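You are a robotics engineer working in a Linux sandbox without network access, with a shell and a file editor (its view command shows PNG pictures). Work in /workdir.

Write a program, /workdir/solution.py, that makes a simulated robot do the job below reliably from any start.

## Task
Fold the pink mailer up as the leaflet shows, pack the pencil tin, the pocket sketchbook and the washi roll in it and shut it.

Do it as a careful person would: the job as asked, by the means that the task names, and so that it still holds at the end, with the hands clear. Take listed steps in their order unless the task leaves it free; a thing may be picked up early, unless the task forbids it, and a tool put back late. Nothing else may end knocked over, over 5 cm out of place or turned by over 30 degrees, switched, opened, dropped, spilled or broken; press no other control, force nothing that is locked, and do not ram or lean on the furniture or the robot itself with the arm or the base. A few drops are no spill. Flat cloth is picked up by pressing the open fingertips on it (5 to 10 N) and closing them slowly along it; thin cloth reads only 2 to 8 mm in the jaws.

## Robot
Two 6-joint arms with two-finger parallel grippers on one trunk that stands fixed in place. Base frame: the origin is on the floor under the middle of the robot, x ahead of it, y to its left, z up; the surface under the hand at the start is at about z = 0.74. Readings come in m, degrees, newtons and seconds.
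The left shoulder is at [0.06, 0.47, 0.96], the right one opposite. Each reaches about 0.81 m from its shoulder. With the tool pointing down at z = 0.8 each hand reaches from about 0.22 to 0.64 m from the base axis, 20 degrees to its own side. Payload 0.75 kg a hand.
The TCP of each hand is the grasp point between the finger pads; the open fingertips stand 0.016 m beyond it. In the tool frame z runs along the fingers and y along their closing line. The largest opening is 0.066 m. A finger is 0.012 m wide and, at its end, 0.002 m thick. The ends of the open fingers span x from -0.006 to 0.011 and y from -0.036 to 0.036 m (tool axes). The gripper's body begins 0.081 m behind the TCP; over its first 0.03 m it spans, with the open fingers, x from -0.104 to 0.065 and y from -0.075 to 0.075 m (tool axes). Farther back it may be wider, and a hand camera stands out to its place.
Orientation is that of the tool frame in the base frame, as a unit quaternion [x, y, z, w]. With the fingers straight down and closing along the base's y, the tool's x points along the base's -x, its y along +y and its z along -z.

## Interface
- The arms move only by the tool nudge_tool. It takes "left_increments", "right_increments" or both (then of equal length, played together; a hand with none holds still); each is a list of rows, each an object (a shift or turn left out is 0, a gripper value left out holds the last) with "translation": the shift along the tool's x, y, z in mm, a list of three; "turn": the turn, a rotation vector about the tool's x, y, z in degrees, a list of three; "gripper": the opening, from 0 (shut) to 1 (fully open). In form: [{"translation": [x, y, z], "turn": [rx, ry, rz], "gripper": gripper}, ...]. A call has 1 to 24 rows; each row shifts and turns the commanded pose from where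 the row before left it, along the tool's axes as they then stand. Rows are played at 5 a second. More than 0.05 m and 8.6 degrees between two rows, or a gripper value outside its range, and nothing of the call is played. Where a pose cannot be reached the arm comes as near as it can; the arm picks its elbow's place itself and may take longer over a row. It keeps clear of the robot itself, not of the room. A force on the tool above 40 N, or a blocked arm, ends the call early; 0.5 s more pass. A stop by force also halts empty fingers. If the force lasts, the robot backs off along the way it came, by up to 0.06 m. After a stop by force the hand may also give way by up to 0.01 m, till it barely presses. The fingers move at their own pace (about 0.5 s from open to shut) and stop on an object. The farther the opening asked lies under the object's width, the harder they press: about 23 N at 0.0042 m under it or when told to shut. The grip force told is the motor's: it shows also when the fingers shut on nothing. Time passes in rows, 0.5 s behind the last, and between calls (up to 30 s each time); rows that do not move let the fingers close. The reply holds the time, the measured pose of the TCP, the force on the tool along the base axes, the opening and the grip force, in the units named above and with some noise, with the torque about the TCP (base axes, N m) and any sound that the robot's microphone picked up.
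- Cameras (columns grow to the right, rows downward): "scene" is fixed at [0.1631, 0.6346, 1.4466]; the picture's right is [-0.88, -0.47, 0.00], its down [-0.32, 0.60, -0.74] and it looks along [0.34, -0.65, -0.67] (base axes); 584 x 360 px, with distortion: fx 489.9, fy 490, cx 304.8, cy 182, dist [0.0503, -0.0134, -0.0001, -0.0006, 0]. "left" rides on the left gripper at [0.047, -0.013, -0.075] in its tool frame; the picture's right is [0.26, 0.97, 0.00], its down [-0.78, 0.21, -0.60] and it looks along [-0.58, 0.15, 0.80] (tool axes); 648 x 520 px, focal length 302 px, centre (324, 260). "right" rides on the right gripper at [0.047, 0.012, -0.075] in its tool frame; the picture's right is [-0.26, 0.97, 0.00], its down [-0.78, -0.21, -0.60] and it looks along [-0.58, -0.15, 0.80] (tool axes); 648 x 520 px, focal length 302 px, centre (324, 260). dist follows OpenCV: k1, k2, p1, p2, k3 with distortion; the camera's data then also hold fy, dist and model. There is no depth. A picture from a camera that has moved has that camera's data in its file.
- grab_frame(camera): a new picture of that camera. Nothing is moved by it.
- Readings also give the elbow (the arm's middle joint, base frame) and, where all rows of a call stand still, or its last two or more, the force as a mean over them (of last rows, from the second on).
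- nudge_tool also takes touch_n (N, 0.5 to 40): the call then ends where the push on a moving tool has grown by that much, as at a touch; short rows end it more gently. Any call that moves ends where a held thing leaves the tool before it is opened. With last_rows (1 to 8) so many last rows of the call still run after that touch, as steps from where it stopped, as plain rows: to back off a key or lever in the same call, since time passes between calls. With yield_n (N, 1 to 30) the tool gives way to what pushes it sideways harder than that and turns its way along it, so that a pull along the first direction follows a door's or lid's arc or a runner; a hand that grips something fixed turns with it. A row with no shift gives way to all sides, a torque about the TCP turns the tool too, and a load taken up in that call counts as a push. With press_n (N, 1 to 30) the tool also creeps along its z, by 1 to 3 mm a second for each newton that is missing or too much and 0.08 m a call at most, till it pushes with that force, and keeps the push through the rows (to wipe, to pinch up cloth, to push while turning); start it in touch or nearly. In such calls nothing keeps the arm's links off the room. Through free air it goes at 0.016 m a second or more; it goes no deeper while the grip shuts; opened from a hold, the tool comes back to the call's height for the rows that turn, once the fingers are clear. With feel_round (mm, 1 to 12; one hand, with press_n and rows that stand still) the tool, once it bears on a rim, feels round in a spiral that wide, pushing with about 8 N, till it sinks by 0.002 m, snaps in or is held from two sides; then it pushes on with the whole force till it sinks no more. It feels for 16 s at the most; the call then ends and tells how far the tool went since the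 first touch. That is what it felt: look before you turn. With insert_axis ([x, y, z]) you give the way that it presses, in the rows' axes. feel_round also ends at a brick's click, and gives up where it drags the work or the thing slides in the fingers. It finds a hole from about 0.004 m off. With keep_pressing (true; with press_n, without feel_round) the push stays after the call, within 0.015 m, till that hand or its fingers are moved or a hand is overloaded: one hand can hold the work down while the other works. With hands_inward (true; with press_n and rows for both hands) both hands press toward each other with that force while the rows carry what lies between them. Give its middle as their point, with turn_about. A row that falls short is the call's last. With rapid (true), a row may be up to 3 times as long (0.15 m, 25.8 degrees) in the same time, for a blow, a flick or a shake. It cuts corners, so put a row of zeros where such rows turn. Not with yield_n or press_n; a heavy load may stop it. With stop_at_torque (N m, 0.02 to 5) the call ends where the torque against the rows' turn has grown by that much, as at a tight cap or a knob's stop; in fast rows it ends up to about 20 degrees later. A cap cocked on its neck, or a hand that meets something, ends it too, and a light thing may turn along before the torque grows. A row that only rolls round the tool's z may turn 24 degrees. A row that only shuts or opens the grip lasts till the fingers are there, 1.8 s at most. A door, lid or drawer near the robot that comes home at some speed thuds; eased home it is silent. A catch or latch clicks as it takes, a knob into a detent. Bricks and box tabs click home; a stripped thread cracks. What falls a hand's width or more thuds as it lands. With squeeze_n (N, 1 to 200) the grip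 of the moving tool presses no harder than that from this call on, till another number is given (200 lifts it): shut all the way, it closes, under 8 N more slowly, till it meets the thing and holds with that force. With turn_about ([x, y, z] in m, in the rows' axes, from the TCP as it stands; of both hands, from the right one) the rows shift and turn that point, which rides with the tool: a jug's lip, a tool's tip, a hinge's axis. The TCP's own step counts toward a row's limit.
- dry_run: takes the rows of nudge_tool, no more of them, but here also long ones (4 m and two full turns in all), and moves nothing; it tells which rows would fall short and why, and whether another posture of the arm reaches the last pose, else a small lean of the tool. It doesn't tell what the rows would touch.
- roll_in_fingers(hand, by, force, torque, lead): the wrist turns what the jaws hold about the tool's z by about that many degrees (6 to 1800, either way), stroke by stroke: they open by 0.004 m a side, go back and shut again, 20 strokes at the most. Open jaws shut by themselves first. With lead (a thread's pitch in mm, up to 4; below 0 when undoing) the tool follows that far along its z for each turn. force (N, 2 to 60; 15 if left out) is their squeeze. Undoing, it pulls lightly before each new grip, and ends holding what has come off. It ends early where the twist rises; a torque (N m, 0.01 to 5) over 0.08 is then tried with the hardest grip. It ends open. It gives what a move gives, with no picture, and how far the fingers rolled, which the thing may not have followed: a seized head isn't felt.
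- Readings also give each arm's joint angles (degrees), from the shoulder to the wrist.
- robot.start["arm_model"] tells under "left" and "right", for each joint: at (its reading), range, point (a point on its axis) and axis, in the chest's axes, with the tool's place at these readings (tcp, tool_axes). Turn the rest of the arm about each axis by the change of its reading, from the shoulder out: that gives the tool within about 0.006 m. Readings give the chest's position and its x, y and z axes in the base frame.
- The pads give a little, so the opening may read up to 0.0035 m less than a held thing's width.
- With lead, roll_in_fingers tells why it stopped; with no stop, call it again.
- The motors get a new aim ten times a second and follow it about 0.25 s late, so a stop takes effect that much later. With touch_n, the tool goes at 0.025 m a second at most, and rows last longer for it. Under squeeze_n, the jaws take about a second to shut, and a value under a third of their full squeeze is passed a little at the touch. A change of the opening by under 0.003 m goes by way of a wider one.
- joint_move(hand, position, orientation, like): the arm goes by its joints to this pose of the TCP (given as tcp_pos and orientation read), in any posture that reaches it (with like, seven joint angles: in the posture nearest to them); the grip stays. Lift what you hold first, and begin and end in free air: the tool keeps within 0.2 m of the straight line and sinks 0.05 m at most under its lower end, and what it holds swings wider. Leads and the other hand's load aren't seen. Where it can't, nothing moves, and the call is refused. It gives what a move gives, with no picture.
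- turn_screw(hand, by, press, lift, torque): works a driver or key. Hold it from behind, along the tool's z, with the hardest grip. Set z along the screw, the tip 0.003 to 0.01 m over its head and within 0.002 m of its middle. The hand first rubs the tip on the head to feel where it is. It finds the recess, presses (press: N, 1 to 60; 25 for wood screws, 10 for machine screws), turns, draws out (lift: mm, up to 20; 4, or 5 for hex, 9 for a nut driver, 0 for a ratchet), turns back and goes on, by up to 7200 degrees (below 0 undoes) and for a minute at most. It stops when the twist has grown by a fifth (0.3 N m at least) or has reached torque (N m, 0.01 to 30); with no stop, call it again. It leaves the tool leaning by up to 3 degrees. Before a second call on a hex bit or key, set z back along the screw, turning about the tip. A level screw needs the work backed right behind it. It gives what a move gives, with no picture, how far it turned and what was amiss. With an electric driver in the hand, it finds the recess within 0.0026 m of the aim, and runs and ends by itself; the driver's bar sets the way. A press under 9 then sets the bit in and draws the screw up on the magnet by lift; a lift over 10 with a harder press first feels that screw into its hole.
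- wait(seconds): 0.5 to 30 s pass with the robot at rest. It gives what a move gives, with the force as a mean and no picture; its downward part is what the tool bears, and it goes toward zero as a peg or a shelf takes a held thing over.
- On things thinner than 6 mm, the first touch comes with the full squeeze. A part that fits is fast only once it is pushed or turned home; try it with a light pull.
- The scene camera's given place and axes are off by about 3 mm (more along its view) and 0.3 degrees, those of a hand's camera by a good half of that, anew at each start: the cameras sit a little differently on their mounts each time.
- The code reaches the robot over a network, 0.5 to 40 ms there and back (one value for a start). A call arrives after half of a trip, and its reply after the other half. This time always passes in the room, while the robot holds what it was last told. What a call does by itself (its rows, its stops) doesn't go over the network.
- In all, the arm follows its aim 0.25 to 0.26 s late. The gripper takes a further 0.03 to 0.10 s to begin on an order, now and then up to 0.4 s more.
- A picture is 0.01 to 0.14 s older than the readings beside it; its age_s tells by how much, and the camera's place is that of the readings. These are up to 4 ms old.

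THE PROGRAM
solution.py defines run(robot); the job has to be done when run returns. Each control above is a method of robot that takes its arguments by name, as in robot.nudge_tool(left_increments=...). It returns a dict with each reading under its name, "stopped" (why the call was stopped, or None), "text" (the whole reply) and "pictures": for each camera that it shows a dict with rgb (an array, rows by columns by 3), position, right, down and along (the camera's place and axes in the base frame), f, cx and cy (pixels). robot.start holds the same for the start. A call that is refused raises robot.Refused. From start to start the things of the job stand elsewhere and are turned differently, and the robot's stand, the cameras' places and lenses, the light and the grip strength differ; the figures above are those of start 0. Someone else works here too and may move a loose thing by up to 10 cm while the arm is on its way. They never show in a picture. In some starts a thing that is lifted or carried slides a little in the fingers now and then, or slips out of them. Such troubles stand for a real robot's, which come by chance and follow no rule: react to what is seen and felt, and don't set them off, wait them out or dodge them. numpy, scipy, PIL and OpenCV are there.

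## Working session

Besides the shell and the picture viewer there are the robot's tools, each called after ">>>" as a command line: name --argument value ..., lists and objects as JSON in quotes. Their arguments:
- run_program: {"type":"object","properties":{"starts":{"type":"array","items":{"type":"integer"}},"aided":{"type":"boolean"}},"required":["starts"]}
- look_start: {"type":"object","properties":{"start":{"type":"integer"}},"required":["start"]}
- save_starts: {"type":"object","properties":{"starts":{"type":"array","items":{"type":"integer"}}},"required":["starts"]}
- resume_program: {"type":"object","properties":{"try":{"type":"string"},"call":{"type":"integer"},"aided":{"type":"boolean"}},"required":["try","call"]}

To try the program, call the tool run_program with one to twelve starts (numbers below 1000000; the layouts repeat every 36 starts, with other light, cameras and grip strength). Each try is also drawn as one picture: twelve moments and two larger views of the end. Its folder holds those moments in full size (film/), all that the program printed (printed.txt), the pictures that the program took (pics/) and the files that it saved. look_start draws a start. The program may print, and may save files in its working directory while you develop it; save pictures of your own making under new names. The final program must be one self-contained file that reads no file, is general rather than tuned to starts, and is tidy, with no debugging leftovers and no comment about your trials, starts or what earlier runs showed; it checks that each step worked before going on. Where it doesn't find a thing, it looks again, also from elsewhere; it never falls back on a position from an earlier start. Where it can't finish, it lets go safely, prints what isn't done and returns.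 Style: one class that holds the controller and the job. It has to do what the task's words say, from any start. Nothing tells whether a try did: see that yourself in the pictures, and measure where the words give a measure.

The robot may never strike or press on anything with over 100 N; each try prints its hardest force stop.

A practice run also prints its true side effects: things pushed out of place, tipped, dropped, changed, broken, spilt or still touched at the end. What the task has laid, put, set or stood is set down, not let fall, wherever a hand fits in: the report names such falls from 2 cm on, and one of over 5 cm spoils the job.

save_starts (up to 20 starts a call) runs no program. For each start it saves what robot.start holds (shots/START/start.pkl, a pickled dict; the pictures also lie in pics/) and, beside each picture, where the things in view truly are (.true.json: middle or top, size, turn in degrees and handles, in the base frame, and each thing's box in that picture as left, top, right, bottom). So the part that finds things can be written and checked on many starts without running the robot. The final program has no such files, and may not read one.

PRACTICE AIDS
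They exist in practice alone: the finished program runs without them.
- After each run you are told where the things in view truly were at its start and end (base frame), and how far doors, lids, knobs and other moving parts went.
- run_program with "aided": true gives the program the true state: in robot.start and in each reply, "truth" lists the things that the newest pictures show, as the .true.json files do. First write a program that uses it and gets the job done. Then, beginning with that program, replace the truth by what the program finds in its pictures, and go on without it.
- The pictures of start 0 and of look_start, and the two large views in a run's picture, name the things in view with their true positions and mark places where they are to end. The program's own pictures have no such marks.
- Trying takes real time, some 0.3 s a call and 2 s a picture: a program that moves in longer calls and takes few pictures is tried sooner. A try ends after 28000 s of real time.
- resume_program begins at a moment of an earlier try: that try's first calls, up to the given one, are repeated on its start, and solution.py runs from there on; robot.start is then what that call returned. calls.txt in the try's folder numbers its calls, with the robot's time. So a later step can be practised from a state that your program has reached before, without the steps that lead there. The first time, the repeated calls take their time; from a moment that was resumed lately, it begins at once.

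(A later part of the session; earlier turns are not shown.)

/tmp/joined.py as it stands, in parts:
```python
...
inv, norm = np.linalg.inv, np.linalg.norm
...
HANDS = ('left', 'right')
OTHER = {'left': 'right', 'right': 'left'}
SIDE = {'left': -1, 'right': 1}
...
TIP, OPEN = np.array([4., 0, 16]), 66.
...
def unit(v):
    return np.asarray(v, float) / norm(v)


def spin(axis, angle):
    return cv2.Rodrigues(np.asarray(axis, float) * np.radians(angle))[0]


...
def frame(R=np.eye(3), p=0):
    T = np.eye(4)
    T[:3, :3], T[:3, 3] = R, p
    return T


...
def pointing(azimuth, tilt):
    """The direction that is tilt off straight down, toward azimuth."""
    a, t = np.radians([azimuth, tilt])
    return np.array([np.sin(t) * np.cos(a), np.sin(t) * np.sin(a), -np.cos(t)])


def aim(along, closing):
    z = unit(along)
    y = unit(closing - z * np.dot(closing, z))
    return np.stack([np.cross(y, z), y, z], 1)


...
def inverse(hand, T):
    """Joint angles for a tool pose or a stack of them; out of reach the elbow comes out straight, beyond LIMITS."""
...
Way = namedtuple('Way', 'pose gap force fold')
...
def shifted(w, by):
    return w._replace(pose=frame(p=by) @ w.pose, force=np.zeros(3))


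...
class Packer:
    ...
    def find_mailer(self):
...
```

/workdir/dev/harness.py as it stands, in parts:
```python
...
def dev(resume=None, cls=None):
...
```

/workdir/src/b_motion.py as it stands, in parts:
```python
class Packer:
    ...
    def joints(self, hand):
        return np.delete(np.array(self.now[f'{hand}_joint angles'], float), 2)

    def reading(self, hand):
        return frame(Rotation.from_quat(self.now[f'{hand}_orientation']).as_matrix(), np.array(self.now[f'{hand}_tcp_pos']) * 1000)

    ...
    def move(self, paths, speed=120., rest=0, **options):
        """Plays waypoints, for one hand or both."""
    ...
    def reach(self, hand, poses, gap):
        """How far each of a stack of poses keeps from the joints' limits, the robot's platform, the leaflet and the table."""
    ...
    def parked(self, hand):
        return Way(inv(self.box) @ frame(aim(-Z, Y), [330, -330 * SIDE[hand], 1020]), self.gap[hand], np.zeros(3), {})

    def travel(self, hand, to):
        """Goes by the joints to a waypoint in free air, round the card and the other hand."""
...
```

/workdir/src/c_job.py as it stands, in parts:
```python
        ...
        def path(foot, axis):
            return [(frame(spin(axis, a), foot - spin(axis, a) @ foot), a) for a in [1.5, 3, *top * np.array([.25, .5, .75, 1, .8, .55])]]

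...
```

>>> run_program --starts '[25,20,3,8]' --aided true

```text
start 25: the program ran to its end; ended at 527 s after 358 calls; force stops 3, the hardest at 40 N; side effects: none; picture: runs/084_start25/film.png
truly, at the start (base frame, m): pink mailer middle [0.337, -0.049, 0.741], turned -84.0 degrees; pencil tin middle [0.524, 0.239, 0.754], turned -85.0 degrees; pink mailer inside top [0.341, -0.049, 0.743], turned -84.0 degrees; pocket sketchbook middle [0.37, 0.239, 0.754], turned -6.0 degrees; washi roll middle [0.448, 0.239, 0.754], turned -90.0 degrees; pink mailer back wall middle [0.419, -0.041, 0.741], turned to -0.0 degrees (shut 90.0, open 0.0); pink mailer front wall middle [0.254, -0.058, 0.741], turned to 0.0 degrees (shut 90.0, open 0.0); pink mailer left outer wall middle [0.325, 0.065, 0.741], turned to -0.0 degrees (shut 90.0, open 0.0); pink mailer right outer wall middle [0.348, -0.164, 0.741], turned to -0.0 degrees (shut 90.0, open 0.0); pink mailer left back ear middle [0.408, 0.061, 0.741], turned to 0.0 degrees (shut 90.0, open 0.0); pink mailer right back ear middle [0.428, -0.143, 0.741], turned to 0.0 degrees (shut 90.0, open 0.0); pink mailer left front ear middle [0.245, 0.044, 0.741], turned to -0.0 degrees (shut 90.0, open 0.0); pink mailer right front ear middle [0.266, -0.16, 0.741], turned to -0.0 degrees (shut 90.0, open 0.0); order board middle [0.448, 0.239, 0.745], turned -90.0 degrees; pink mailer left wall top middle [0.322, 0.1, 0.741], turned to -0.0 degrees (shut 90.0, open 0.0); pink mailer lid middle [0.5, -0.033, 0.741], turned to -0.0 degrees (shut 90.0, open 0.0)
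truly, at the end (base frame, m): pink mailer middle [0.386, -0.151, 0.742], turned -94.0 degrees; pink mailer inside top [0.39, -0.151, 0.743], turned -94.0 degrees; pocket sketchbook middle [0.37, 0.239, 0.754], turned -6.0 degrees; washi roll middle [0.448, 0.239, 0.754], turned -90.0 degrees; pink mailer right lid wing middle [0.514, -0.254, 0.812], turned to 20.4 degrees (shut 90.0, open 0.0); pink mailer right inner wall middle [0.372, -0.332, 0.751], turned to 18.6 degrees (shut 90.0, open 0.0); pink mailer left front ear middle [0.325, -0.043, 0.766], turned to -0.6 degrees (shut 90.0, open 0.0); pink mailer right front ear middle [0.309, -0.247, 0.766], turned to -1.1 degrees (shut 90.0, open 0.0); pink mailer right wall top middle [0.374, -0.3, 0.742], turned to -0.3 degrees (shut 90.0, open 0.0); pink mailer right back ear middle [0.456, -0.259, 0.755], turned to 0.3 degrees (shut 90.0, open 0.0); pink mailer right outer wall middle [0.377, -0.265, 0.742], turned to 0.0 degrees (shut 90.0, open 0.0); pink mailer left outer wall middle [0.395, -0.036, 0.742], turned to -0.0 degrees (shut 90.0, open 0.0); pink mailer front wall middle [0.317, -0.145, 0.767], turned to 55.1 degrees (shut 90.0, open 0.0); pink mailer left lid wing middle [0.534, -0.067, 0.807], turned to 0.2 degrees (shut 90.0, open 0.0); pink mailer left inner wall middle [0.4, 0.031, 0.751], turned to 17.5 degrees (shut 90.0, open 0.0); pink mailer left wall top middle [0.397, -0.001, 0.742], turned to 0.9 degrees (shut 90.0, open 0.0)
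truly, parts that move: pink mailer back wall turns from 90 (shut) to 0 (open) degrees: -0 at the start, -0.1 to 91.2 on the way, 27.3 at the end; pink mailer front wall turns from 90 (shut) to 0 (open) degrees: 0 at the start, 0 to 138.6 on the way, 55.1 at the end; pink mailer left outer wall turns from 90 (shut) to 0 (open) degrees: -0 at the start, -0.3 to 0.2 on the way, -0 at the end; pink mailer right outer wall turns from 90 (shut) to 0 (open) degrees: -0 at the start, -0.3 to 0.5 on the way, 0 at the end; pink mailer left back ear turns from 90 (shut) to 0 (open) degrees: 0 at the start, 0 to 0.3 on the way, 0.2 at the end; pink mailer right back ear turns from 90 (shut) to 0 (open) degrees: 0 at the start, 0 to 1.8 on the way, 0.3 at the end; pink mailer left front ear turns from 90 (shut) to 0 (open) degrees: -0 at the start, -7.1 to 3.3 on the way, -0.6 at the end; pink mailer right front ear turns from 90 (shut) to 0 (open) degrees: -0 at the start, -7.1 to 0.8 on the way, -1.1 at the end

start 20: the program ran to its end; ended at 489 s after 346 calls; force stops 2, the hardest at 40 N; side effects: none; picture: runs/084_start20/film.png
truly, at the start (base frame, m): pink mailer middle [0.368, -0.08, 0.741], turned -75.0 degrees; pencil tin middle [0.601, 0.235, 0.754], turned -80.0 degrees; pink mailer inside top [0.371, -0.079, 0.743], turned -75.0 degrees; pocket sketchbook middle [0.447, 0.221, 0.754], turned -1.0 degrees; washi roll middle [0.525, 0.228, 0.754], turned -85.0 degrees; pink mailer right outer wall middle [0.398, -0.191, 0.741], turned to -0.0 degrees (shut 90.0, open 0.0); pink mailer back wall middle [0.448, -0.058, 0.741], turned to -0.0 degrees (shut 90.0, open 0.0); pink mailer right back ear middle [0.473, -0.158, 0.741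], turned to 0.0 degrees (shut 90.0, open 0.0); pink mailer front wall middle [0.288, -0.102, 0.741], turned to 0.0 degrees (shut 90.0, open 0.0); pink mailer right wall top middle [0.407, -0.225, 0.741], turned to -0.0 degrees (shut 90.0, open 0.0); pink mailer right front ear middle [0.316, -0.201, 0.741], turned to -0.0 degrees (shut 90.0, open 0.0); pink mailer right inner wall middle [0.416, -0.258, 0.741], turned to -0.0 degrees (shut 90.0, open 0.0); pink mailer lid middle [0.526, -0.037, 0.741], turned to -0.0 degrees (shut 90.0, open 0.0); pink mailer right lid wing middle [0.551, -0.129, 0.741], turned to 0.0 degrees (shut 90.0, open 0.0); pink mailer left back ear middle [0.419, 0.04, 0.741], turned to 0.0 degrees (shut 90.0, open 0.0); pink mailer left outer wall middle [0.337, 0.03, 0.741], turned to -0.0 degrees (shut 90.0, open 0.0)
truly, at the end (base frame, m): pink mailer middle [0.403, -0.171, 0.741], turned -91.0 degrees; pencil tin middle [0.601, 0.235, 0.754], turned -80.0 degrees; pink mailer inside top [0.407, -0.171, 0.743], turned -91.0 degrees; pocket sketchbook middle [0.447, 0.221, 0.754], turned -1.0 degrees; washi roll middle [0.525, 0.228, 0.754], turned -85.0 degrees; pink mailer left inner wall middle [0.407, 0.011, 0.749], turned to 14.7 degrees (shut 90.0, open 0.0); pink mailer left wall top middle [0.406, -0.022, 0.742], turned to -0.7 degrees (shut 90.0, open 0.0); pink mailer left outer wall middle [0.406, -0.056, 0.742], turned to 0.2 degrees (shut 90.0, open 0.0); pink mailer left front ear middle [0.325, -0.067, 0.751], turned to 0.4 degrees (shut 90.0, open 0.0); pink mailer left lid wing middle [0.544, -0.079, 0.812], turned to 0.1 degrees (shut 90.0, open 0.0); pink mailer right lid wing middle [0.535, -0.268, 0.818], turned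 to 18.7 degrees (shut 90.0, open 0.0); pink mailer left back ear middle [0.481, -0.071, 0.759], turned to 0.1 degrees (shut 90.0, open 0.0); pink mailer right outer wall middle [0.4, -0.286, 0.742], turned to 0.0 degrees (shut 90.0, open 0.0); pink mailer right inner wall middle [0.399, -0.353, 0.752], turned to 19.9 degrees (shut 90.0, open 0.0); pink mailer right front ear middle [0.321, -0.272, 0.751], turned to 0.6 degrees (shut 90.0, open 0.0); pink mailer right back ear middle [0.476, -0.276, 0.759], turned to 0.4 degrees (shut 90.0, open 0.0)
truly, parts that move: pink mailer right outer wall turns from 90 (shut) to 0 (open) degrees: -0 at the start, -0.1 to 0.3 on the way, 0 at the end; pink mailer back wall turns from 90 (shut) to 0 (open) degrees: -0 at the start, -0.1 to 91.4 on the way, 36 at the end; pink mailer right back ear turns from 90 (shut) to 0 (open) degrees: 0 at the start, 0 to 0.4 on the way, 0.4 at the end; pink mailer front wall turns from 90 (shut) to 0 (open) degrees: 0 at the start, -0.3 to 22.5 on the way, 18.6 at the end; pink mailer right wall top turns from 90 (shut) to 0 (open) degrees: -0 at the start, -1.2 to 0.2 on the way, -0.4 at the end; pink mailer right front ear turns from 90 (shut) to 0 (open) degrees: -0 at the start, -0 to 0.8 on the way, 0.6 at the end; pink mailer right inner wall turns from 90 (shut) to 0 (open) degrees: -0 at the start, -0.1 to 35 on the way, 19.9 at the end; pink mailer lid turns from 90 (shut) to 0 (open) degrees: -0 at the start, -0 to 18.1 on the way, 6.6 at the end

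start 3: the program ran to its end; ended at 365 s after 218 calls; force stops 5, the hardest at 40 N; side effects: none; picture: runs/084_start3/film.png
truly, at the start (base frame, m): pink mailer middle [0.305, -0.163, 0.741], turned -70.0 degrees; pencil tin middle [0.482, 0.173, 0.754], turned -85.0 degrees; pink mailer inside top [0.309, -0.162, 0.743], turned -70.0 degrees; pocket sketchbook middle [0.328, 0.174, 0.754], turned -6.0 degrees; washi roll middle [0.406, 0.174, 0.754], turned -90.0 degrees; pink mailer back wall middle [0.384, -0.135, 0.741], turned to -0.0 degrees (shut 90.0, open 0.0); order board middle [0.406, 0.174, 0.745], turned -90.0 degrees; pink mailer left outer wall middle [0.267, -0.055, 0.741], turned to -0.0 degrees (shut 90.0, open 0.0); pink mailer left back ear middle [0.348, -0.039, 0.741], turned to 0.0 degrees (shut 90.0, open 0.0); pink mailer front wall middle [0.227, -0.191, 0.741], turned to 0.0 degrees (shut 90.0, open 0.0); pink mailer right back ear middle [0.417, -0.232, 0.741], turned to 0.0 degrees (shut 90.0, open 0.0); pink mailer right outer wall middle [0.344, -0.271, 0.741], turned to -0.0 degrees (shut 90.0, open 0.0); pink mailer left wall top middle [0.255, -0.022, 0.741], turned to -0.0 degrees (shut 90.0, open 0.0); pink mailer left front ear middle [0.194, -0.094, 0.741], turned to -0.0 degrees (shut 90.0, open 0.0); pink mailer lid middle [0.46, -0.108, 0.741], turned to -0.0 degrees (shut 90.0, open 0.0); pink mailer left lid wing middle [0.428, -0.018, 0.741], turned to 0.0 degrees (shut 90.0, open 0.0)
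truly, at the end (base frame, m): pink mailer middle [0.33, -0.12, 0.742], turned -87.0 degrees; pencil tin middle [0.482, 0.173, 0.754], turned -85.0 degrees; pink mailer inside top [0.334, -0.12, 0.743], turned -87.0 degrees; pocket sketchbook middle [0.328, 0.174, 0.754], turned -6.0 degrees; washi roll middle [0.406, 0.174, 0.754], turned -90.0 degrees; pink mailer right inner wall middle [0.339, -0.302, 0.749], turned to 13.8 degrees (shut 90.0, open 0.0); pink mailer right lid wing middle [0.469, -0.207, 0.818], turned to 19.0 degrees (shut 90.0, open 0.0); pink mailer right wall top middle [0.338, -0.269, 0.742], turned to -0.4 degrees (shut 90.0, open 0.0); pink mailer right outer wall middle [0.336, -0.235, 0.742], turned to 0.0 degrees (shut 90.0, open 0.0); pink mailer right back ear middle [0.41, -0.218, 0.761], turned to 0.3 degrees (shut 90.0, open 0.0); pink mailer right front ear middle [0.254, -0.226, 0.742], turned to 0.9 degrees (shut 90.0, open 0.0); pink mailer left lid wing middle [0.464, -0.018, 0.812], turned to 0.3 degrees (shut 90.0, open 0.0); pink mailer left back ear middle [0.399, -0.014, 0.761], turned to 0.6 degrees (shut 90.0, open 0.0); pink mailer left outer wall middle [0.324, -0.005, 0.742], turned to 0.0 degrees (shut 90.0, open 0.0); pink mailer left wall top middle [0.322, 0.03, 0.742], turned to -0.5 degrees (shut 90.0, open 0.0); pink mailer left inner wall middle [0.321, 0.063, 0.748], turned to 12.1 degrees (shut 90.0, open 0.0)
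truly, parts that move: pink mailer back wall turns from 90 (shut) to 0 (open) degrees: -0 at the start, -0.1 to 96.6 on the way, 39 at the end; pink mailer left outer wall turns from 90 (shut) to 0 (open) degrees: -0 at the start, -0.1 to 0.2 on the way, 0 at the end; pink mailer left back ear turns from 90 (shut) to 0 (open) degrees: 0 at the start, 0 to 1.8 on the way, 0.6 at the end; pink mailer front wall turns from 90 (shut) to 0 (open) degrees: 0 at the start, -0.4 to 0.1 on the way, 0 at the end; pink mailer right back ear turns from 90 (shut) to 0 (open) degrees: 0 at the start, 0 to 0.4 on the way, 0.3 at the end; pink mailer right outer wall turns from 90 (shut) to 0 (open) degrees: -0 at the start, -0.2 to 0.2 on the way, 0 at the end; pink mailer left wall top turns from 90 (shut) to 0 (open) degrees: -0 at the start, -1 to -0 on the way, -0.5 at the end; pink mailer left front ear turns from 90 (shut) to 0 (open) degrees: -0 at the start, -0 to 1.1 on the way, 1 at the end

start 8: the program ran to its end; ended at 239 s after 142 calls; force stops 2, the hardest at 49 N; side effects: none; picture: runs/084_start8/film.png
truly, at the start (base frame, m): pink mailer middle [0.281, -0.206, 0.741], turned -77.0 degrees; pencil tin middle [0.47, 0.108, 0.754], turned -94.0 degrees; pink mailer inside top [0.284, -0.205, 0.743], turned -77.0 degrees; pocket sketchbook middle [0.318, 0.134, 0.754], turned -15.0 degrees; washi roll middle [0.395, 0.121, 0.754], turned -99.0 degrees; order board middle [0.395, 0.121, 0.745], turned -99.0 degrees; pink mailer right back ear middle [0.383, -0.287, 0.741], turned to 0.0 degrees (shut 90.0, open 0.0); pink mailer back wall middle [0.362, -0.187, 0.741], turned to -0.0 degrees (shut 90.0, open 0.0); pink mailer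 right lid wing middle [0.462, -0.261, 0.741], turned to 0.0 degrees (shut 90.0, open 0.0); pink mailer lid middle [0.441, -0.168, 0.741], turned to -0.0 degrees (shut 90.0, open 0.0); pink mailer left inner wall middle [0.239, -0.027, 0.741], turned to -0.0 degrees (shut 90.0, open 0.0); pink mailer right outer wall middle [0.307, -0.318, 0.741], turned to -0.0 degrees (shut 90.0, open 0.0); pink mailer right wall top middle [0.315, -0.352, 0.741], turned to -0.0 degrees (shut 90.0, open 0.0); pink mailer left wall top middle [0.247, -0.06, 0.741], turned to -0.0 degrees (shut 90.0, open 0.0); pink mailer left back ear middle [0.337, -0.087, 0.741], turned to 0.0 degrees (shut 90.0, open 0.0); pink mailer left lid wing middle [0.419, -0.076, 0.741], turned to 0.0 degrees (shut 90.0, open 0.0)
truly, at the end (base frame, m): pink mailer middle [0.288, -0.212, 0.742], turned -87.0 degrees; pencil tin middle [0.47, 0.108, 0.754], turned -94.0 degrees; pink mailer inside top [0.292, -0.212, 0.743], turned -87.0 degrees; pocket sketchbook middle [0.318, 0.134, 0.754], turned -15.0 degrees; washi roll middle [0.395, 0.121, 0.754], turned -99.0 degrees; pink mailer left wall top middle [0.28, -0.062, 0.742], turned to -0.1 degrees (shut 90.0, open 0.0); pink mailer left outer wall middle [0.282, -0.097, 0.742], turned to 0.0 degrees (shut 90.0, open 0.0); pink mailer left inner wall middle [0.278, -0.029, 0.742], turned to 0.1 degrees (shut 90.0, open 0.0); pink mailer left front ear middle [0.201, -0.114, 0.742], turned to 0.0 degrees (shut 90.0, open 0.0); pink mailer left back ear middle [0.364, -0.105, 0.742], turned to 0.3 degrees (shut 90.0, open 0.0); pink mailer right front ear middle [0.212, -0.319, 0.742], turned to 0.0 degrees (shut 90.0, open 0.0); pink mailer front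 wall middle [0.206, -0.217, 0.742], turned to 0.1 degrees (shut 90.0, open 0.0); pink mailer right outer wall middle [0.294, -0.327, 0.742], turned to 0.1 degrees (shut 90.0, open 0.0); pink mailer right wall top middle [0.296, -0.362, 0.742], turned to -0.1 degrees (shut 90.0, open 0.0); pink mailer back wall middle [0.371, -0.208, 0.742], turned to 0.0 degrees (shut 90.0, open 0.0); pink mailer right inner wall middle [0.298, -0.396, 0.742], turned to -0.0 degrees (shut 90.0, open 0.0)
truly, parts that move: pink mailer right back ear turns from 90 (shut) to 0 (open) degrees: 0 at the start, 0 to 0.1 on the way, 0 at the end; pink mailer back wall turns from 90 (shut) to 0 (open) degrees: -0 at the start, -0.1 to 0.2 on the way, 0 at the end; pink mailer right lid wing turns from 90 (shut) to 0 (open) degrees: 0 at the start, 0 to 0 on the way, 0 at the end; pink mailer lid turns from 90 (shut) to 0 (open) degrees: -0 at the start, -0 to 0.1 on the way, -0 at the end; pink mailer left inner wall turns from 90 (shut) to 0 (open) degrees: -0 at the start, -0.1 to 1 on the way, 0.1 at the end; pink mailer right outer wall turns from 90 (shut) to 0 (open) degrees: -0 at the start, -0 to 0.5 on the way, 0.1 at the end; pink mailer right wall top turns from 90 (shut) to 0 (open) degrees: -0 at the start, -0.2 to -0 on the way, -0.1 at the end; pink mailer left wall top turns from 90 (shut) to 0 (open) degrees: -0 at the start, -0.9 to -0 on the way, -0.1 at the end
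```

```bash
cd /workdir; cat /tmp/ps.txt; for k in 25 20 3 8; do echo == $k; ./o 084_start$k | grep -v MARK | cut -c1-130; done
```

```text
  RSS %CPU CMD
18560  0.2 /process_api --firecracker-init --addr 0.0.0.0:2024 --max-ws-buffer-size 32768 --block-local-connections --lo
== 25
31 calibrated 44.8 87 [-1.2 -0.2 0.4 1.7 1.8 1.3] [1. 0.2 -0.4 -1.1 -1. -0.8]
40 frame [0.1 1.3] 0.5
40 survey 0.0 228.7 620.5 [442.9 241.6] -90.0
40 place [335. -110.]
50 carried 20 43.6 [-9.6 -6.1 0.8]
57 LOOK 677/726 (333,-90,-90) d(41,-8,-7) err -1.2 -0.6 0.2
67 STOP row 6 (left hand): the force on the tool passed its limit at 40 N (the rea
67 TROUBLE stopped in row 6 (left hand): the force 
74 LOOK 757/821 (337,-98,-90) d(8,3,0) err -0.3 -0.4 0.4
86 carried 20 59.4 [-10.7 18.4 -0.8]
93 LOOK 756/816 (340,-110,-90) d(-0,5,0) err -0.4 -0.2 0.1
103 carried 17.9 57.0 [1. -0.9 -2.5]
110 LOOK 722/766 (342,-112,-89) d(2,2,1) LIW=8 err -0.5 -0.3 0.0
117 carried 20 56.7 [-0.4 0.3 -2.3]
124 LOOK 724/768 (342,-113,-89) d(1,0,0) LIW=9 err -0.4 -0.3 0.2
132 carried 20 57.7 [0.4 -0.1 -1.8]
139 LOOK 710/758 (343,-113,-89) d(0,1,0) LIW=16 err -0.6 -0.3 0.2
146 carried 20 58.0 [3.1 0.2 0.5]
153 LOOK 697/758 (345,-109,-89) d(-4,2,-0) RIW=9 err -0.8 -0.2 0.2
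160 carried 20 56.4 [1.4 1.3 0.3]
167 LOOK 711/769 (347,-109,-89) d(-0,2,-0) RIW=18 err -0.6 -0.5 0.2
175 carried 20 51.2 [4.6 1.1 -0.6]
182 LOOK 719/777 (351,-108,-89) d(-1,4,0) RLW=12 err -0.5 0.0 0.3
192 pressed [0.3 1.6 -0.5] [1.6 -0.7 -1.7]
200 LOOK 884/941 (350,-110,-91) d(2,-1,-2) BW=41 L=6 RLW=24 err -0.9 -0.2 0.0
200 place [378. -110.]
208 STOP row 2 (left hand): the force on the tool passed its limit at 40 N (the rea
208 TROUBLE stopped in row 2 (left hand): the force 
215 LOOK 942/988 (351,-111,-90) d(1,1,0) err -0.6 0.0 0.4
224 STOP row 5 (left hand): the force on the tool passed its limit at 40 N (the rea
224 TROUBLE stopped in row 5 (left hand): the force 
231 LOOK 957/990 (352,-116,-91) d(5,2,-1) err -0.5 -0.4 0.3
243 carried 18.8 58.2 [23.7 -37.7 -1.8]
250 LOOK 937/963 (368,-125,-94) d(15,-10,-4) err -0.9 -0.6 -0.2
262 carried 19.2 51.4 [7.4 -10.5 -1.4]
269 LOOK 942/957 (375,-124,-92) d(14,-3,-2) err -0.5 -0.2 0.2
277 carried 13.3 59.7 [-0.5 -1.2 1.2]
285 LOOK 993/1064 (375,-123,-93) d(-1,-0,-0) FW=14 err -0.5 -0.5 -0.2
296 pressed [-0.4 -0.3 1.4] [5.2 1. -1.3]
304 LOOK 1043/1062 (381,-133,-92) d(10,6,0) FW=71 err -0.8 -0.0 0.2
317 pressed [2.6 -6.3 -4.7] [3.1 3.6 -2.3]
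325 LOOK 1069/1117 (376,-139,-95) d(6,-4,-3) BW=39 L=19 err -1.0 0.2 0.2
333 pressed [2.9 -16.7 -5.1] [1.3 4.1 -2.2]
341 LOOK 966/1037 (385,-144,-94) d(5,9,2) FW=60 BW=35 L=20 err -1.0 -0.0 0.3
350 pressed [-0.2 -1.1 0.9] [0.8 3. -2. ]
358 LOOK 735/811 (387,-148,-94) d(3,2,-0) FW=55 BW=27 L=19 err -1.4 0.0 0.3
358 HALT folding the back wall: it did not hold
== 20
31 calibrated 43.6 87 [-1.3 -0.3 0.3 1.3 1.4 0.3] [0.1 0. -0.1 1.1 -1.6 2.2]
40 frame [1.9 4.2] 0.6
40 survey 0.0 233.5 652.7 [521.8 233. ] -85.5
40 place [370. -110.]
48 STOP row 2 (left hand): the force on the tool passed its limit at 40 N (the rea
48 TROUBLE stopped in row 2 (left hand): the force 
55 LOOK 859/890 (370,-78,-73) d(2,-0,1) err 0.5 -0.2 0.1
66 carried 20 61.6 [4.3 -29. -0.9]
73 LOOK 843/876 (359,-118,-92) d(8,-11,-2) err 0.5 0.2 0.1
84 carried 20 53.5 [4.7 -7.5 -0.7]
91 LOOK 874/906 (368,-126,-91) d(16,-2,-1) err 0.5 0.1 -0.1
102 carried 18.3 45.3 [5.2 -3.8 -0.9]
109 LOOK 877/924 (370,-129,-89) d(3,2,2) err 0.2 -0.1 0.3
119 carried 18.3 57.2 [-0.7 1.4 -2. ]
126 LOOK 860/916 (372,-129,-90) d(-1,2,-0) LIW=7 err 0.4 0.1 0.2
136 carried 19.1 56.4 [0.6 0.6 -2. ]
143 LOOK 856/912 (375,-132,-88) d(3,3,1) LIW=12 err 0.6 -0.1 -0.0
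151 carried 20 57.7 [2.1 -0.1 -0.1]
158 LOOK 795/860 (375,-132,-89) d(-0,1,-0) RIW=9 err 0.5 -0.1 0.1
168 carried 18.2 55.8 [0.7 1.2 -0.2]
175 LOOK 777/850 (376,-131,-89) d(-1,0,0) RIW=21 err 0.4 0.1 0.2
184 carried 15.6 49.7 [4. 1.8 -1. ]
191 LOOK 789/840 (377,-129,-88) d(-2,2,1) RLW=11 err 0.5 -0.4 0.1
200 pressed [2.1 1.6 -2.6] [3.5 -1.9 -1.7]
208 LOOK 920/948 (376,-131,-89) d(3,-1,-2) BW=41 L=8 RLW=19 err 0.7 0.2 0.1
208 place [378. -110.]
218 carried 18.1 45.3 [9.9 -4.6 -1.2]
225 LOOK 962/1001 (375,-132,-89) d(0,-1,1) BW=37 err 0.7 -0.6 -0.3
231 STOP row 3 (left hand): the force on the tool passed its limit at 40 N (the rea
231 TROUBLE stopped in row 3 (left hand): the force 
238 LOOK 946/977 (374,-125,-90) d(-6,-1,-1) err 0.5 0.2 0.3
248 carried 16.5 44.2 [7.6 -3.3 -0.8]
255 LOOK 960/986 (375,-130,-91) d(5,0,-1) err 0.5 -0.3 0.4
265 carried 13.6 46.8 [6.6 -4.8 -1. ]
266 NOTE left hand out of reach, approached as far as the arm can: row 1 (row 1: the arm can't take that pose from this posture; s
272 LOOK 886/927 (378,-128,-90) d(-2,3,1) RIW=17(!20) err 0.7 0.1 0.4
281 carried 17.4 60.0 [1. -0.6 0.5]
289 LOOK 908/966 (378,-127,-90) d(-1,-0,-0) FW=14 err 0.4 0.1 0.2
300 pressed [2.1 2.7 -3.1] [2.2 7.1 -0.7]
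309 LOOK 967/1013 (387,-151,-91) d(24,10,-1) FW=14 err 0.4 -0.3 0.3
320 pressed [4.4 4.2 -2.7] [6.4 -2.2 -0.9]
328 LOOK 719/748 (396,-159,-91) d(8,8,0) FW=16 err 0.1 -0.0 0.2
337 pressed [0.2 1.8 0.9] [4.9 3.1 -0.5]
346 LOOK 991/1038 (406,-167,-91) d(8,10,0) FW=19 err 0.5 -0.2 -0.2
346 HALT folding the front wall: it did not hold
== 3
32 calibrated 49.8 87 [-0.6 0.2 -0.3 1.1 0.3 1. ] [1.2 -0. -0.2 -1.7 -0.7 -3. ]
41 frame [1.5 2.1] 0.4
41 survey 0.0 186.7 587.7 [406.6 176. ] -90.0
41 place [305. -125.]
51 carried 18.6 58.4 [-30.7 -25.5 0.6]
59 LOOK 662/724 (302,-127,-86) d(2,-3,4) err -0.7 -0.2 -0.2
67 carried 19.8 58.0 [0.5 -1.1 0.4]
75 LOOK 642/721 (304,-128,-85) d(1,2,1) LIW=12 err -0.5 -0.4 0.0
85 carried 18.8 58.1 [4.8 1.8 0.6]
92 LOOK 581/653 (305,-128,-86) d(0,1,-0) RIW=13 err -0.1 -0.5 -0.1
102 carried 20 50.5 [5.9 0.3 -0.1]
109 LOOK 586/649 (305,-126,-84) d(-2,-0,2) LIW=10(!14) RLW=11 err -0.2 -0.8 -0.1
120 pressed [3.4 -3.6 -2.4] [-0.7 1.3 -3.1]
128 LOOK 910/966 (302,-128,-86) d(1,-3,-2) BW=44 L=1 RLW=16(!19) err -0.1 0.1 -0.5
128 place [378. -125.]
138 STOP row 6 (right hand): the force on the tool passed its limit at 40 N (the re
138 TROUBLE stopped in row 6 (right hand): the force
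145 LOOK 928/970 (309,-118,-84) d(-9,7,2) BW=41 err -0.7 -0.4 -0.6
152 STOP row 3 (right hand): the force on the tool passed its limit at 40 N (the re
152 TROUBLE stopped in row 3 (right hand): the force
161 LOOK 836/897 (309,-118,-84) d(-0,0,0) err -0.8 -0.4 -0.5
173 STOP row 9 (right hand): the force on the tool passed its limit at 40 N (the re
173 TROUBLE stopped in row 9 (right hand): the force
182 LOOK 858/913 (329,-123,-86) d(7,20,-2) err -0.5 -0.8 -0.0
188 STOP row 1 (right hand): the force on the tool passed its limit at 40 N (the re
188 TROUBLE stopped in row 1 (right hand): the force
195 LOOK 855/948 (336,-118,-86) d(-5,7,-0) err -0.7 -0.3 -0.1
201 STOP row 3 (right hand): the force on the tool passed its limit at 40 N (the re
201 TROUBLE stopped in row 3 (right hand): the force
208 LOOK 867/931 (331,-117,-87) d(-1,-5,-1) FW=1 err -0.5 -0.3 -0.1
208 TROUBLE the front wall is out of reach
213 LOOK 852/925 (331,-117,-87) d(0,-0,0) FW=0 err -0.5 -0.3 -0.1
213 TROUBLE the front wall is out of reach
218 LOOK 848/917 (331,-117,-87) d(-0,0,-0) FW=0 err -0.5 -0.3 -0.1
218 HALT folding the front wall: the front wall is out of reach
== 8
22 NOTE right hand out of reach, approached as far as the arm can: row 1 (row 1: the arm would meet the robot's body; short by 0.0
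23 NOTE right hand out of reach, approached as far as the arm can: row 1 (row 1: the arm would meet the robot's body; short by 0.0
25 NOTE right hand out of reach, approached as far as the arm can: row 1 (row 1: the arm would meet the robot's body; short by 0.0
30 calibrated 49.6 81 [-0.7 -0.2 -0.4 2.5 1.7 -2.3] [0.6 -0. 0.1 -1.5 0. -4.6]
39 frame [-2.1 -1.4] 0.6
39 survey 0.0 182.6 562.6 [392.4 120.5] -101.2
39 place [280. -170.]
41 STOP row 2 (right hand): the force on the tool passed its limit at 49 N (the re
41 TROUBLE stopped in row 2 (right hand): the force
48 LOOK 599/709 (280,-208,-77) d(1,1,-0) err 1.0 0.4 -0.2
59 STOP row 5 (right hand): the force on the tool passed its limit at 43 N (the re
59 TROUBLE stopped in row 5 (right hand): the force
67 LOOK 676/777 (280,-206,-77) d(-1,1,-1) err 1.4 0.5 0.0
77 carried 14.3 62.6 [0. -8.8 -0.9]
85 LOOK 634/750 (277,-171,-90) d(1,-3,-0) err 1.4 1.3 -0.3
96 carried 13.0 39.4 [0.9 -0.6 -4. ]
104 LOOK 647/735 (280,-187,-89) d(16,3,1) LIW=-0 err 1.7 1.4 -0.2
115 carried 9.3 38.6 [-2.8 -1.9 -3.9]
123 LOOK 756/800 (281,-201,-88) d(15,0,1) LIW=-1 err 1.7 1.0 -0.4
134 carried 12.1 38.5 [-1.3 -2.7 -4. ]
142 LOOK 731/788 (287,-215,-87) d(14,6,1) LIW=-1 err 2.2 0.4 -0.4
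142 HALT folding the left inner wall: it did not hold
```

```bash
cd /workdir; ./o 084_start25 304 341 | grep -v travel | cut -c1-170; echo; ./o 084_start20 289 303 | grep -v travel | cut -c1-170
```

```text
304 LOOK 1043/1062 (381,-133,-92) d(10,6,0) FW=71 err -0.8 -0.0 0.2
304 MARK folding the back wall 378s
304 plan right 5.0 hold [-138. -10. 6.] [53. 0. -84.8]
304 tool [-20.6 -13.9 -96.9]
305 . l 24 F [1.7 -0.3 1.8] ask [0. 0. 0.] tip [-155.8 -8.9 72.5] miss [2.8 1.1 -5.6] gap 4.5 bias [-0.2 -1.4 1. ]
306 . l 3 F [0.5 -0.2 1.1] ask [0. 0. 0.] tip [-156.7 -11.9 66.9] miss [2. -1.9 -11.2] gap 0.0 bias [-0.2 -1.4 1. ]
307 . l 3 F [-2.5 2.8 2. ] ask [0. 0. 0.] tip [-138.4 -11.9 5.1] miss [2.4 -1.9 -10.5] gap 0.0 bias [-0.2 -1.4 1. ]
308 . l 1 F [1.7 -2.2 -0.5] ask [0. 0. 0.] tip [-137. -10.7 6.1] miss [3.7 -0.7 -9.5] gap 0.0 bias [-0.2 -1.4 1. ]
309 . l 1 F [3.7 -5.1 -3.3] ask [0. 0. 0.] tip [-141.1 -10.2 4.6] miss [-0.4 -0.2 -10.9] gap 0.0 bias [0.1 -1.1 0.5]
310 . l 4 F [-3.7 7.2 22.2] ask [0. 0. -8.] tip [-136.4 -6.2 3.6] miss [1.6 3.8 -2.3] gap 0.0 bias [0.1 -1.1 0.5]
311 . l 1 F [-4.7 6.7 28.8] ask [0. 0. -17.4] tip [-136.1 -6.2 3.5] miss [1.9 3.8 -2.5] gap 0.0 bias [0.1 -1.1 0.5]
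312 . r 23 F [-5.7 -1.7 0. ] ask [0. 0. 0.] tip [85.3 142.7 136.5] miss [-1.1 -0.1 -0.3] gap 65.9 bias [-0.1 0.3 0.1]
313 . r 2 F [3.4 1.4 3.8] ask [0. 0. 0.] tip [86.6 146.4 95.5] miss [0.1 3.6 3.7] gap 66.0 bias [-0.1 0.3 0.1]
314 . r 1 F [2.8 0.2 4.6] ask [0. 0. 0.] tip [88.7 146. 91.9] miss [2.3 3.2 0.1] gap 66.0 bias [-0.1 0.2 -0.3]
315 . r 1 F [9.7 0.6 2. ] ask [0. 0. 0.] tip [91. 145.1 89.6] miss [4.6 2.3 -2.2] gap 66.0 bias [-0.4 0.2 -0.7]
316 . r 24 F [0.5 0.4 1.5] ask [-0.4 0.4 -0.8] tip [88.4 -93.9 60.8] miss [2.5 -6.2 -4.5] gap 31.5 bias [-0.4 0.2 -0.7]
317 . r 2 F [0.3 0.8 2.1] ask [-0.4 0.4 -0.8] tip [88.5 -94.1 60.6] miss [2.6 -6.3 -4.7] gap 31.5 bias [-0.4 0.2 -0.7]
317 pressed [2.6 -6.3 -4.7] [3.1 3.6 -2.3]
318 . r 15 F [-0.1 1.5 -3.1] ask [0. 0. 0.] tip [85.8 59.3 182.8] miss [-0.4 -4.7 -3. ] gap 47.2 bias [-0.4 0.2 -0.7]
319 . l 4 F [1.3 -1.5 -1.9] ask [0. 0. 0.] tip [-135.5 -8.3 4.4] miss [-0.7 -2. -9.3] gap 0.0 bias [0.1 -1.1 0.5]
320 . l 3 F [4.8 -4.9 -2.1] ask [0. 0. 0.] tip [-158.1 -5.6 64.9] miss [-2.2 0.6 -10.8] gap 0.0 bias [0.1 -1.1 0.5]
321 . l 6 F [-4.8 5.9 -2.1] ask [0. 0. 0.] tip [-106.9 19.1 211.5] miss [-1.8 1.4 -12.2] gap 65.9 bias [0.1 -1.1 0.5]
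322 . r 14 F [3.7 0.6 -0.5] ask [0. 0. 0.] tip [124.4 -36.8 199.8] miss [-1.7 -5.2 0.5] gap 66.1 bias [-0.4 0.2 -0.7]
325 LOOK 1069/1117 (376,-139,-95) d(6,-4,-3) BW=39 L=19 err -1.0 0.2 0.2
325 MARK folding the back wall 410s
325 plan right 1.5 hold [-138. -10. 5.2] [39.3 10.5 -91.4]
325 tool [-52.7 -33.6 -78.1]
326 . l 7 F [4.3 -5.6 -1.6] ask [0. 0. 0.] tip [-154.8 -14.5 66.3] miss [-1.7 -0.4 -12.3] gap 0.0 bias [0.1 -1.1 0.5]
327 . l 3 F [-2.8 3.6 2.2] ask [0. 0. 0.] tip [-141.6 -11.4 4.6] miss [-1.6 -0.8 -10.4] gap 0.0 bias [0.1 -1.1 0.5]
328 . l 4 F [-2.9 6.2 21.9] ask [0. 0. -8.] tip [-136.3 -7.2 3.3] miss [1.7 2.8 -1.9] gap 0.0 bias [0.1 -1.1 0.5]
329 . l 1 F [-2.1 5.3 28.8] ask [0. 0. -18.1] tip [-136.1 -7.1 3.2] miss [1.9 2.9 -2. ] gap 0.0 bias [0.1 -1.1 0.5]
330 . r 8 F [-4.8 -0.7 0.1] ask [0. 0. 0.] tip [91.7 110.5 156.4] miss [0. -5.2 -3.4] gap 66.1 bias [-0.4 0.2 -0.7]
331 . r 2 F [4.5 -0.2 7.1] ask [0. 0. 0.] tip [91.6 116.9 117.3] miss [-0. 1.3 2.6] gap 66.1 bias [-0.4 0.2 -0.7]
332 . r 1 F [3.3 -0.6 6. ] ask [0. 0. 0.] tip [91.8 116.5 114.4] miss [0.1 0.8 -0.3] gap 66.1 bias [-0.4 -0.1 -0.8]
333 . r 24 F [-6.8 -5.1 9.2] ask [-0.1 0.4 -0.9] tip [89.6 -107.2 40.2] miss [2.9 -16.7 -5.1] gap 28.6 bias [-0.4 -0.1 -0.8]
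333 pressed [2.9 -16.7 -5.1] [1.3 4.1 -2.2]
334 . r 15 F [-0.3 0. -2.7] ask [0. 0. 0.] tip [88.4 36.5 182.2] miss [-0.2 -6.8 -2.6] gap 47.2 bias [-0.4 -0.1 -0.8]
335 . l 4 F [3.3 -3.3 -2.5] ask [0. 0. 0.] tip [-135.1 -4.8 5.7] miss [1.5 1.1 -7.4] gap 0.0 bias [0.1 -1.1 0.5]
336 . l 3 F [3.6 -5. -3. ] ask [0. 0. 0.] tip [-154.1 -10.4 64. ] miss [-2.2 -0.5 -12.4] gap 0.0 bias [0.1 -1.1 0.5]
337 . l 7 F [-4.1 6.8 -1.6] ask [0. 0. 0.] tip [-92.3 -19.7 211.6] miss [1.6 -0.1 -12.9] gap 66.2 bias [0.1 -1.1 0.5]
338 . r 5 F [4.1 0.2 -0.9] ask [0. 0. 0.] tip [136.9 13.3 197.1] miss [-0.7 -5.7 -2.7] gap 66.1 bias [-0.4 -0.1 -0.8]
341 LOOK 966/1037 (385,-144,-94) d(5,9,2) FW=60 BW=35 L=20 err -1.0 -0.0 0.3
341 MARK folding the back wall 435s
341 plan right 4.0 hold [-138. -10. 5.2] [39.3 10.5 -91.4]
341 tool [-51.4 -39.4 -76.2]

289 LOOK 908/966 (378,-127,-90) d(-1,-0,-0) FW=14 err 0.4 0.1 0.2
289 MARK folding the front wall 360s
289 plan right 5.0 hold [-45. 30. 6.6] [64.3 0. -76.6]
289 tool [0. 13.9 -99. ]
290 . l 13 F [-4.1 4.5 1.9] ask [0. 0. 0.] tip [-85. 25.7 46.1] miss [-14.3 -4.3 -31. ] gap 0.1 bias [0.5 -1.4 0.1]
291 . l 3 F [-5.7 9.6 19.3] ask [0. 0. 0.] tip [-55.5 33.9 6.4] miss [-7.1 3.9 -9.6] gap 0.1 bias [0.5 -1.4 0.1]
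292 . l 1 F [-3.4 8.8 15.5] ask [0. 0. 0.] tip [-53.8 34.3 6.1] miss [-5.3 4.3 -9.9] gap 0.1 bias [-0.1 -1.5 1.1]
293 . l 1 F [-1.9 7.8 13. ] ask [0. 0. 0.] tip [-51.2 34.9 6.6] miss [-2.8 4.9 -9.3] gap 0.1 bias [-0.7 -1.5 1.5]
294 . l 4 F [-4. 10.4 26.3] ask [0. 0. -8.] tip [-44.8 36.5 6.1] miss [0.2 6.5 -0.4] gap 0.1 bias [-0.7 -1.5 1.5]
295 . l 1 F [-4.1 11.6 31.8] ask [0. 0. -12.4] tip [-43.8 36.8 6. ] miss [1.2 6.8 -0.5] gap 0.1 bias [-0.7 -1.5 1.5]
296 . r 15 F [-1.6 -2.6 1.6] ask [0. 0. 0.] tip [24.4 -84.2 50.5] miss [0.4 1.8 -3.8] gap 65.9 bias [-0.1 -0.3 0.1]
297 . r 2 F [1.4 1.4 1.8] ask [0. 0. 0.] tip [26.8 -85.9 7.3] miss [2.8 0.1 -2.1] gap 65.9 bias [-0.1 -0.3 0.1]
298 . r 1 F [-0.5 -1.3 -1.8] ask [0. 0. 0.] tip [26.2 -86.4 6.6] miss [2.2 -0.4 -2.8] gap 65.9 bias [-0.3 -0.3 0.1]
299 . r 1 F [0.2 -0.4 -3.6] ask [0. 0. 0.] tip [22.6 -85.8 10.9] miss [-1.4 0.3 1.5] gap 65.9 bias [-0.4 0. 0.2]
300 . r 15 F [-3.6 -3.9 1.7] ask [1.8 -0. -2.4] tip [26.1 7.4 31.7] miss [2.1 2.7 -3.1] gap 30.3 bias [-0.4 0. 0.2]
300 pressed [2.1 2.7 -3.1] [2.2 7.1 -0.7]
301 . r 9 F [0.1 -0.7 -3.1] ask [0. 0. 0.] tip [22.8 -54. 98. ] miss [-1.2 -1. -0.6] gap 50.3 bias [-0.4 0. 0.2]
302 . l 4 F [1.8 -2.2 5.4] ask [0. 0. 0.] tip [-39.9 28.2 6.9] miss [2.7 -9. -9. ] gap 0.1 bias [-0.7 -1.5 1.5]
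303 . l 3 F [4.6 -4.9 -4. ] ask [0. 0. 0.] tip [-74.9 25.4 47.1] miss [-4.1 -11. -28.3] gap 0.1 bias [-0.7 -1.5 1.5]
```

```bash
cd /workdir; cat > solution.py <<'EOF'
import sys; sys.path.insert(0,'/workdir/dev')
from harness import *
@dev()
def run(s):
    s.find_mailer(); rng=np.random.default_rng(1); out=[]
    for hand in HANDS:
        s.travel(OTHER[hand], s.parked(OTHER[hand]))
        n=0
        while n<45:
            R=aim(pointing(90+90*SIDE[hand]+rng.uniform(-90,90), rng.uniform(0,45)), spin(Z,rng.uniform(0,360))@X)
            T=inv(s.box)@frame(R,[rng.uniform(250,480),-SIDE[hand]*rng.uniform(-120,300),rng.uniform(800,900)])
            if s.reach(hand,T[None],OPEN)[0]<8 or abs(inverse(hand,s.box@T)[5]-s.joints(hand)[5])>80: continue
            w=Way(T,OPEN,np.zeros(3),{}); n+=1
            s.travel(hand,w)
            out.append((hand,0,inverse(hand,s.commanded[hand]),inverse(hand,s.reading(hand)),s.going[hand].copy(),s.now[hand+'_force']))
            s.move({hand:[shifted(w,unit(rng.normal(size=3))*15)]},40)
            out.append((hand,1,inverse(hand,s.commanded[hand]),inverse(hand,s.reading(hand)),s.going[hand].copy(),s.now[hand+'_force']))
    pickle.dump(out,open('track.pkl','wb'))
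EOF
```

```text
(no output)
```

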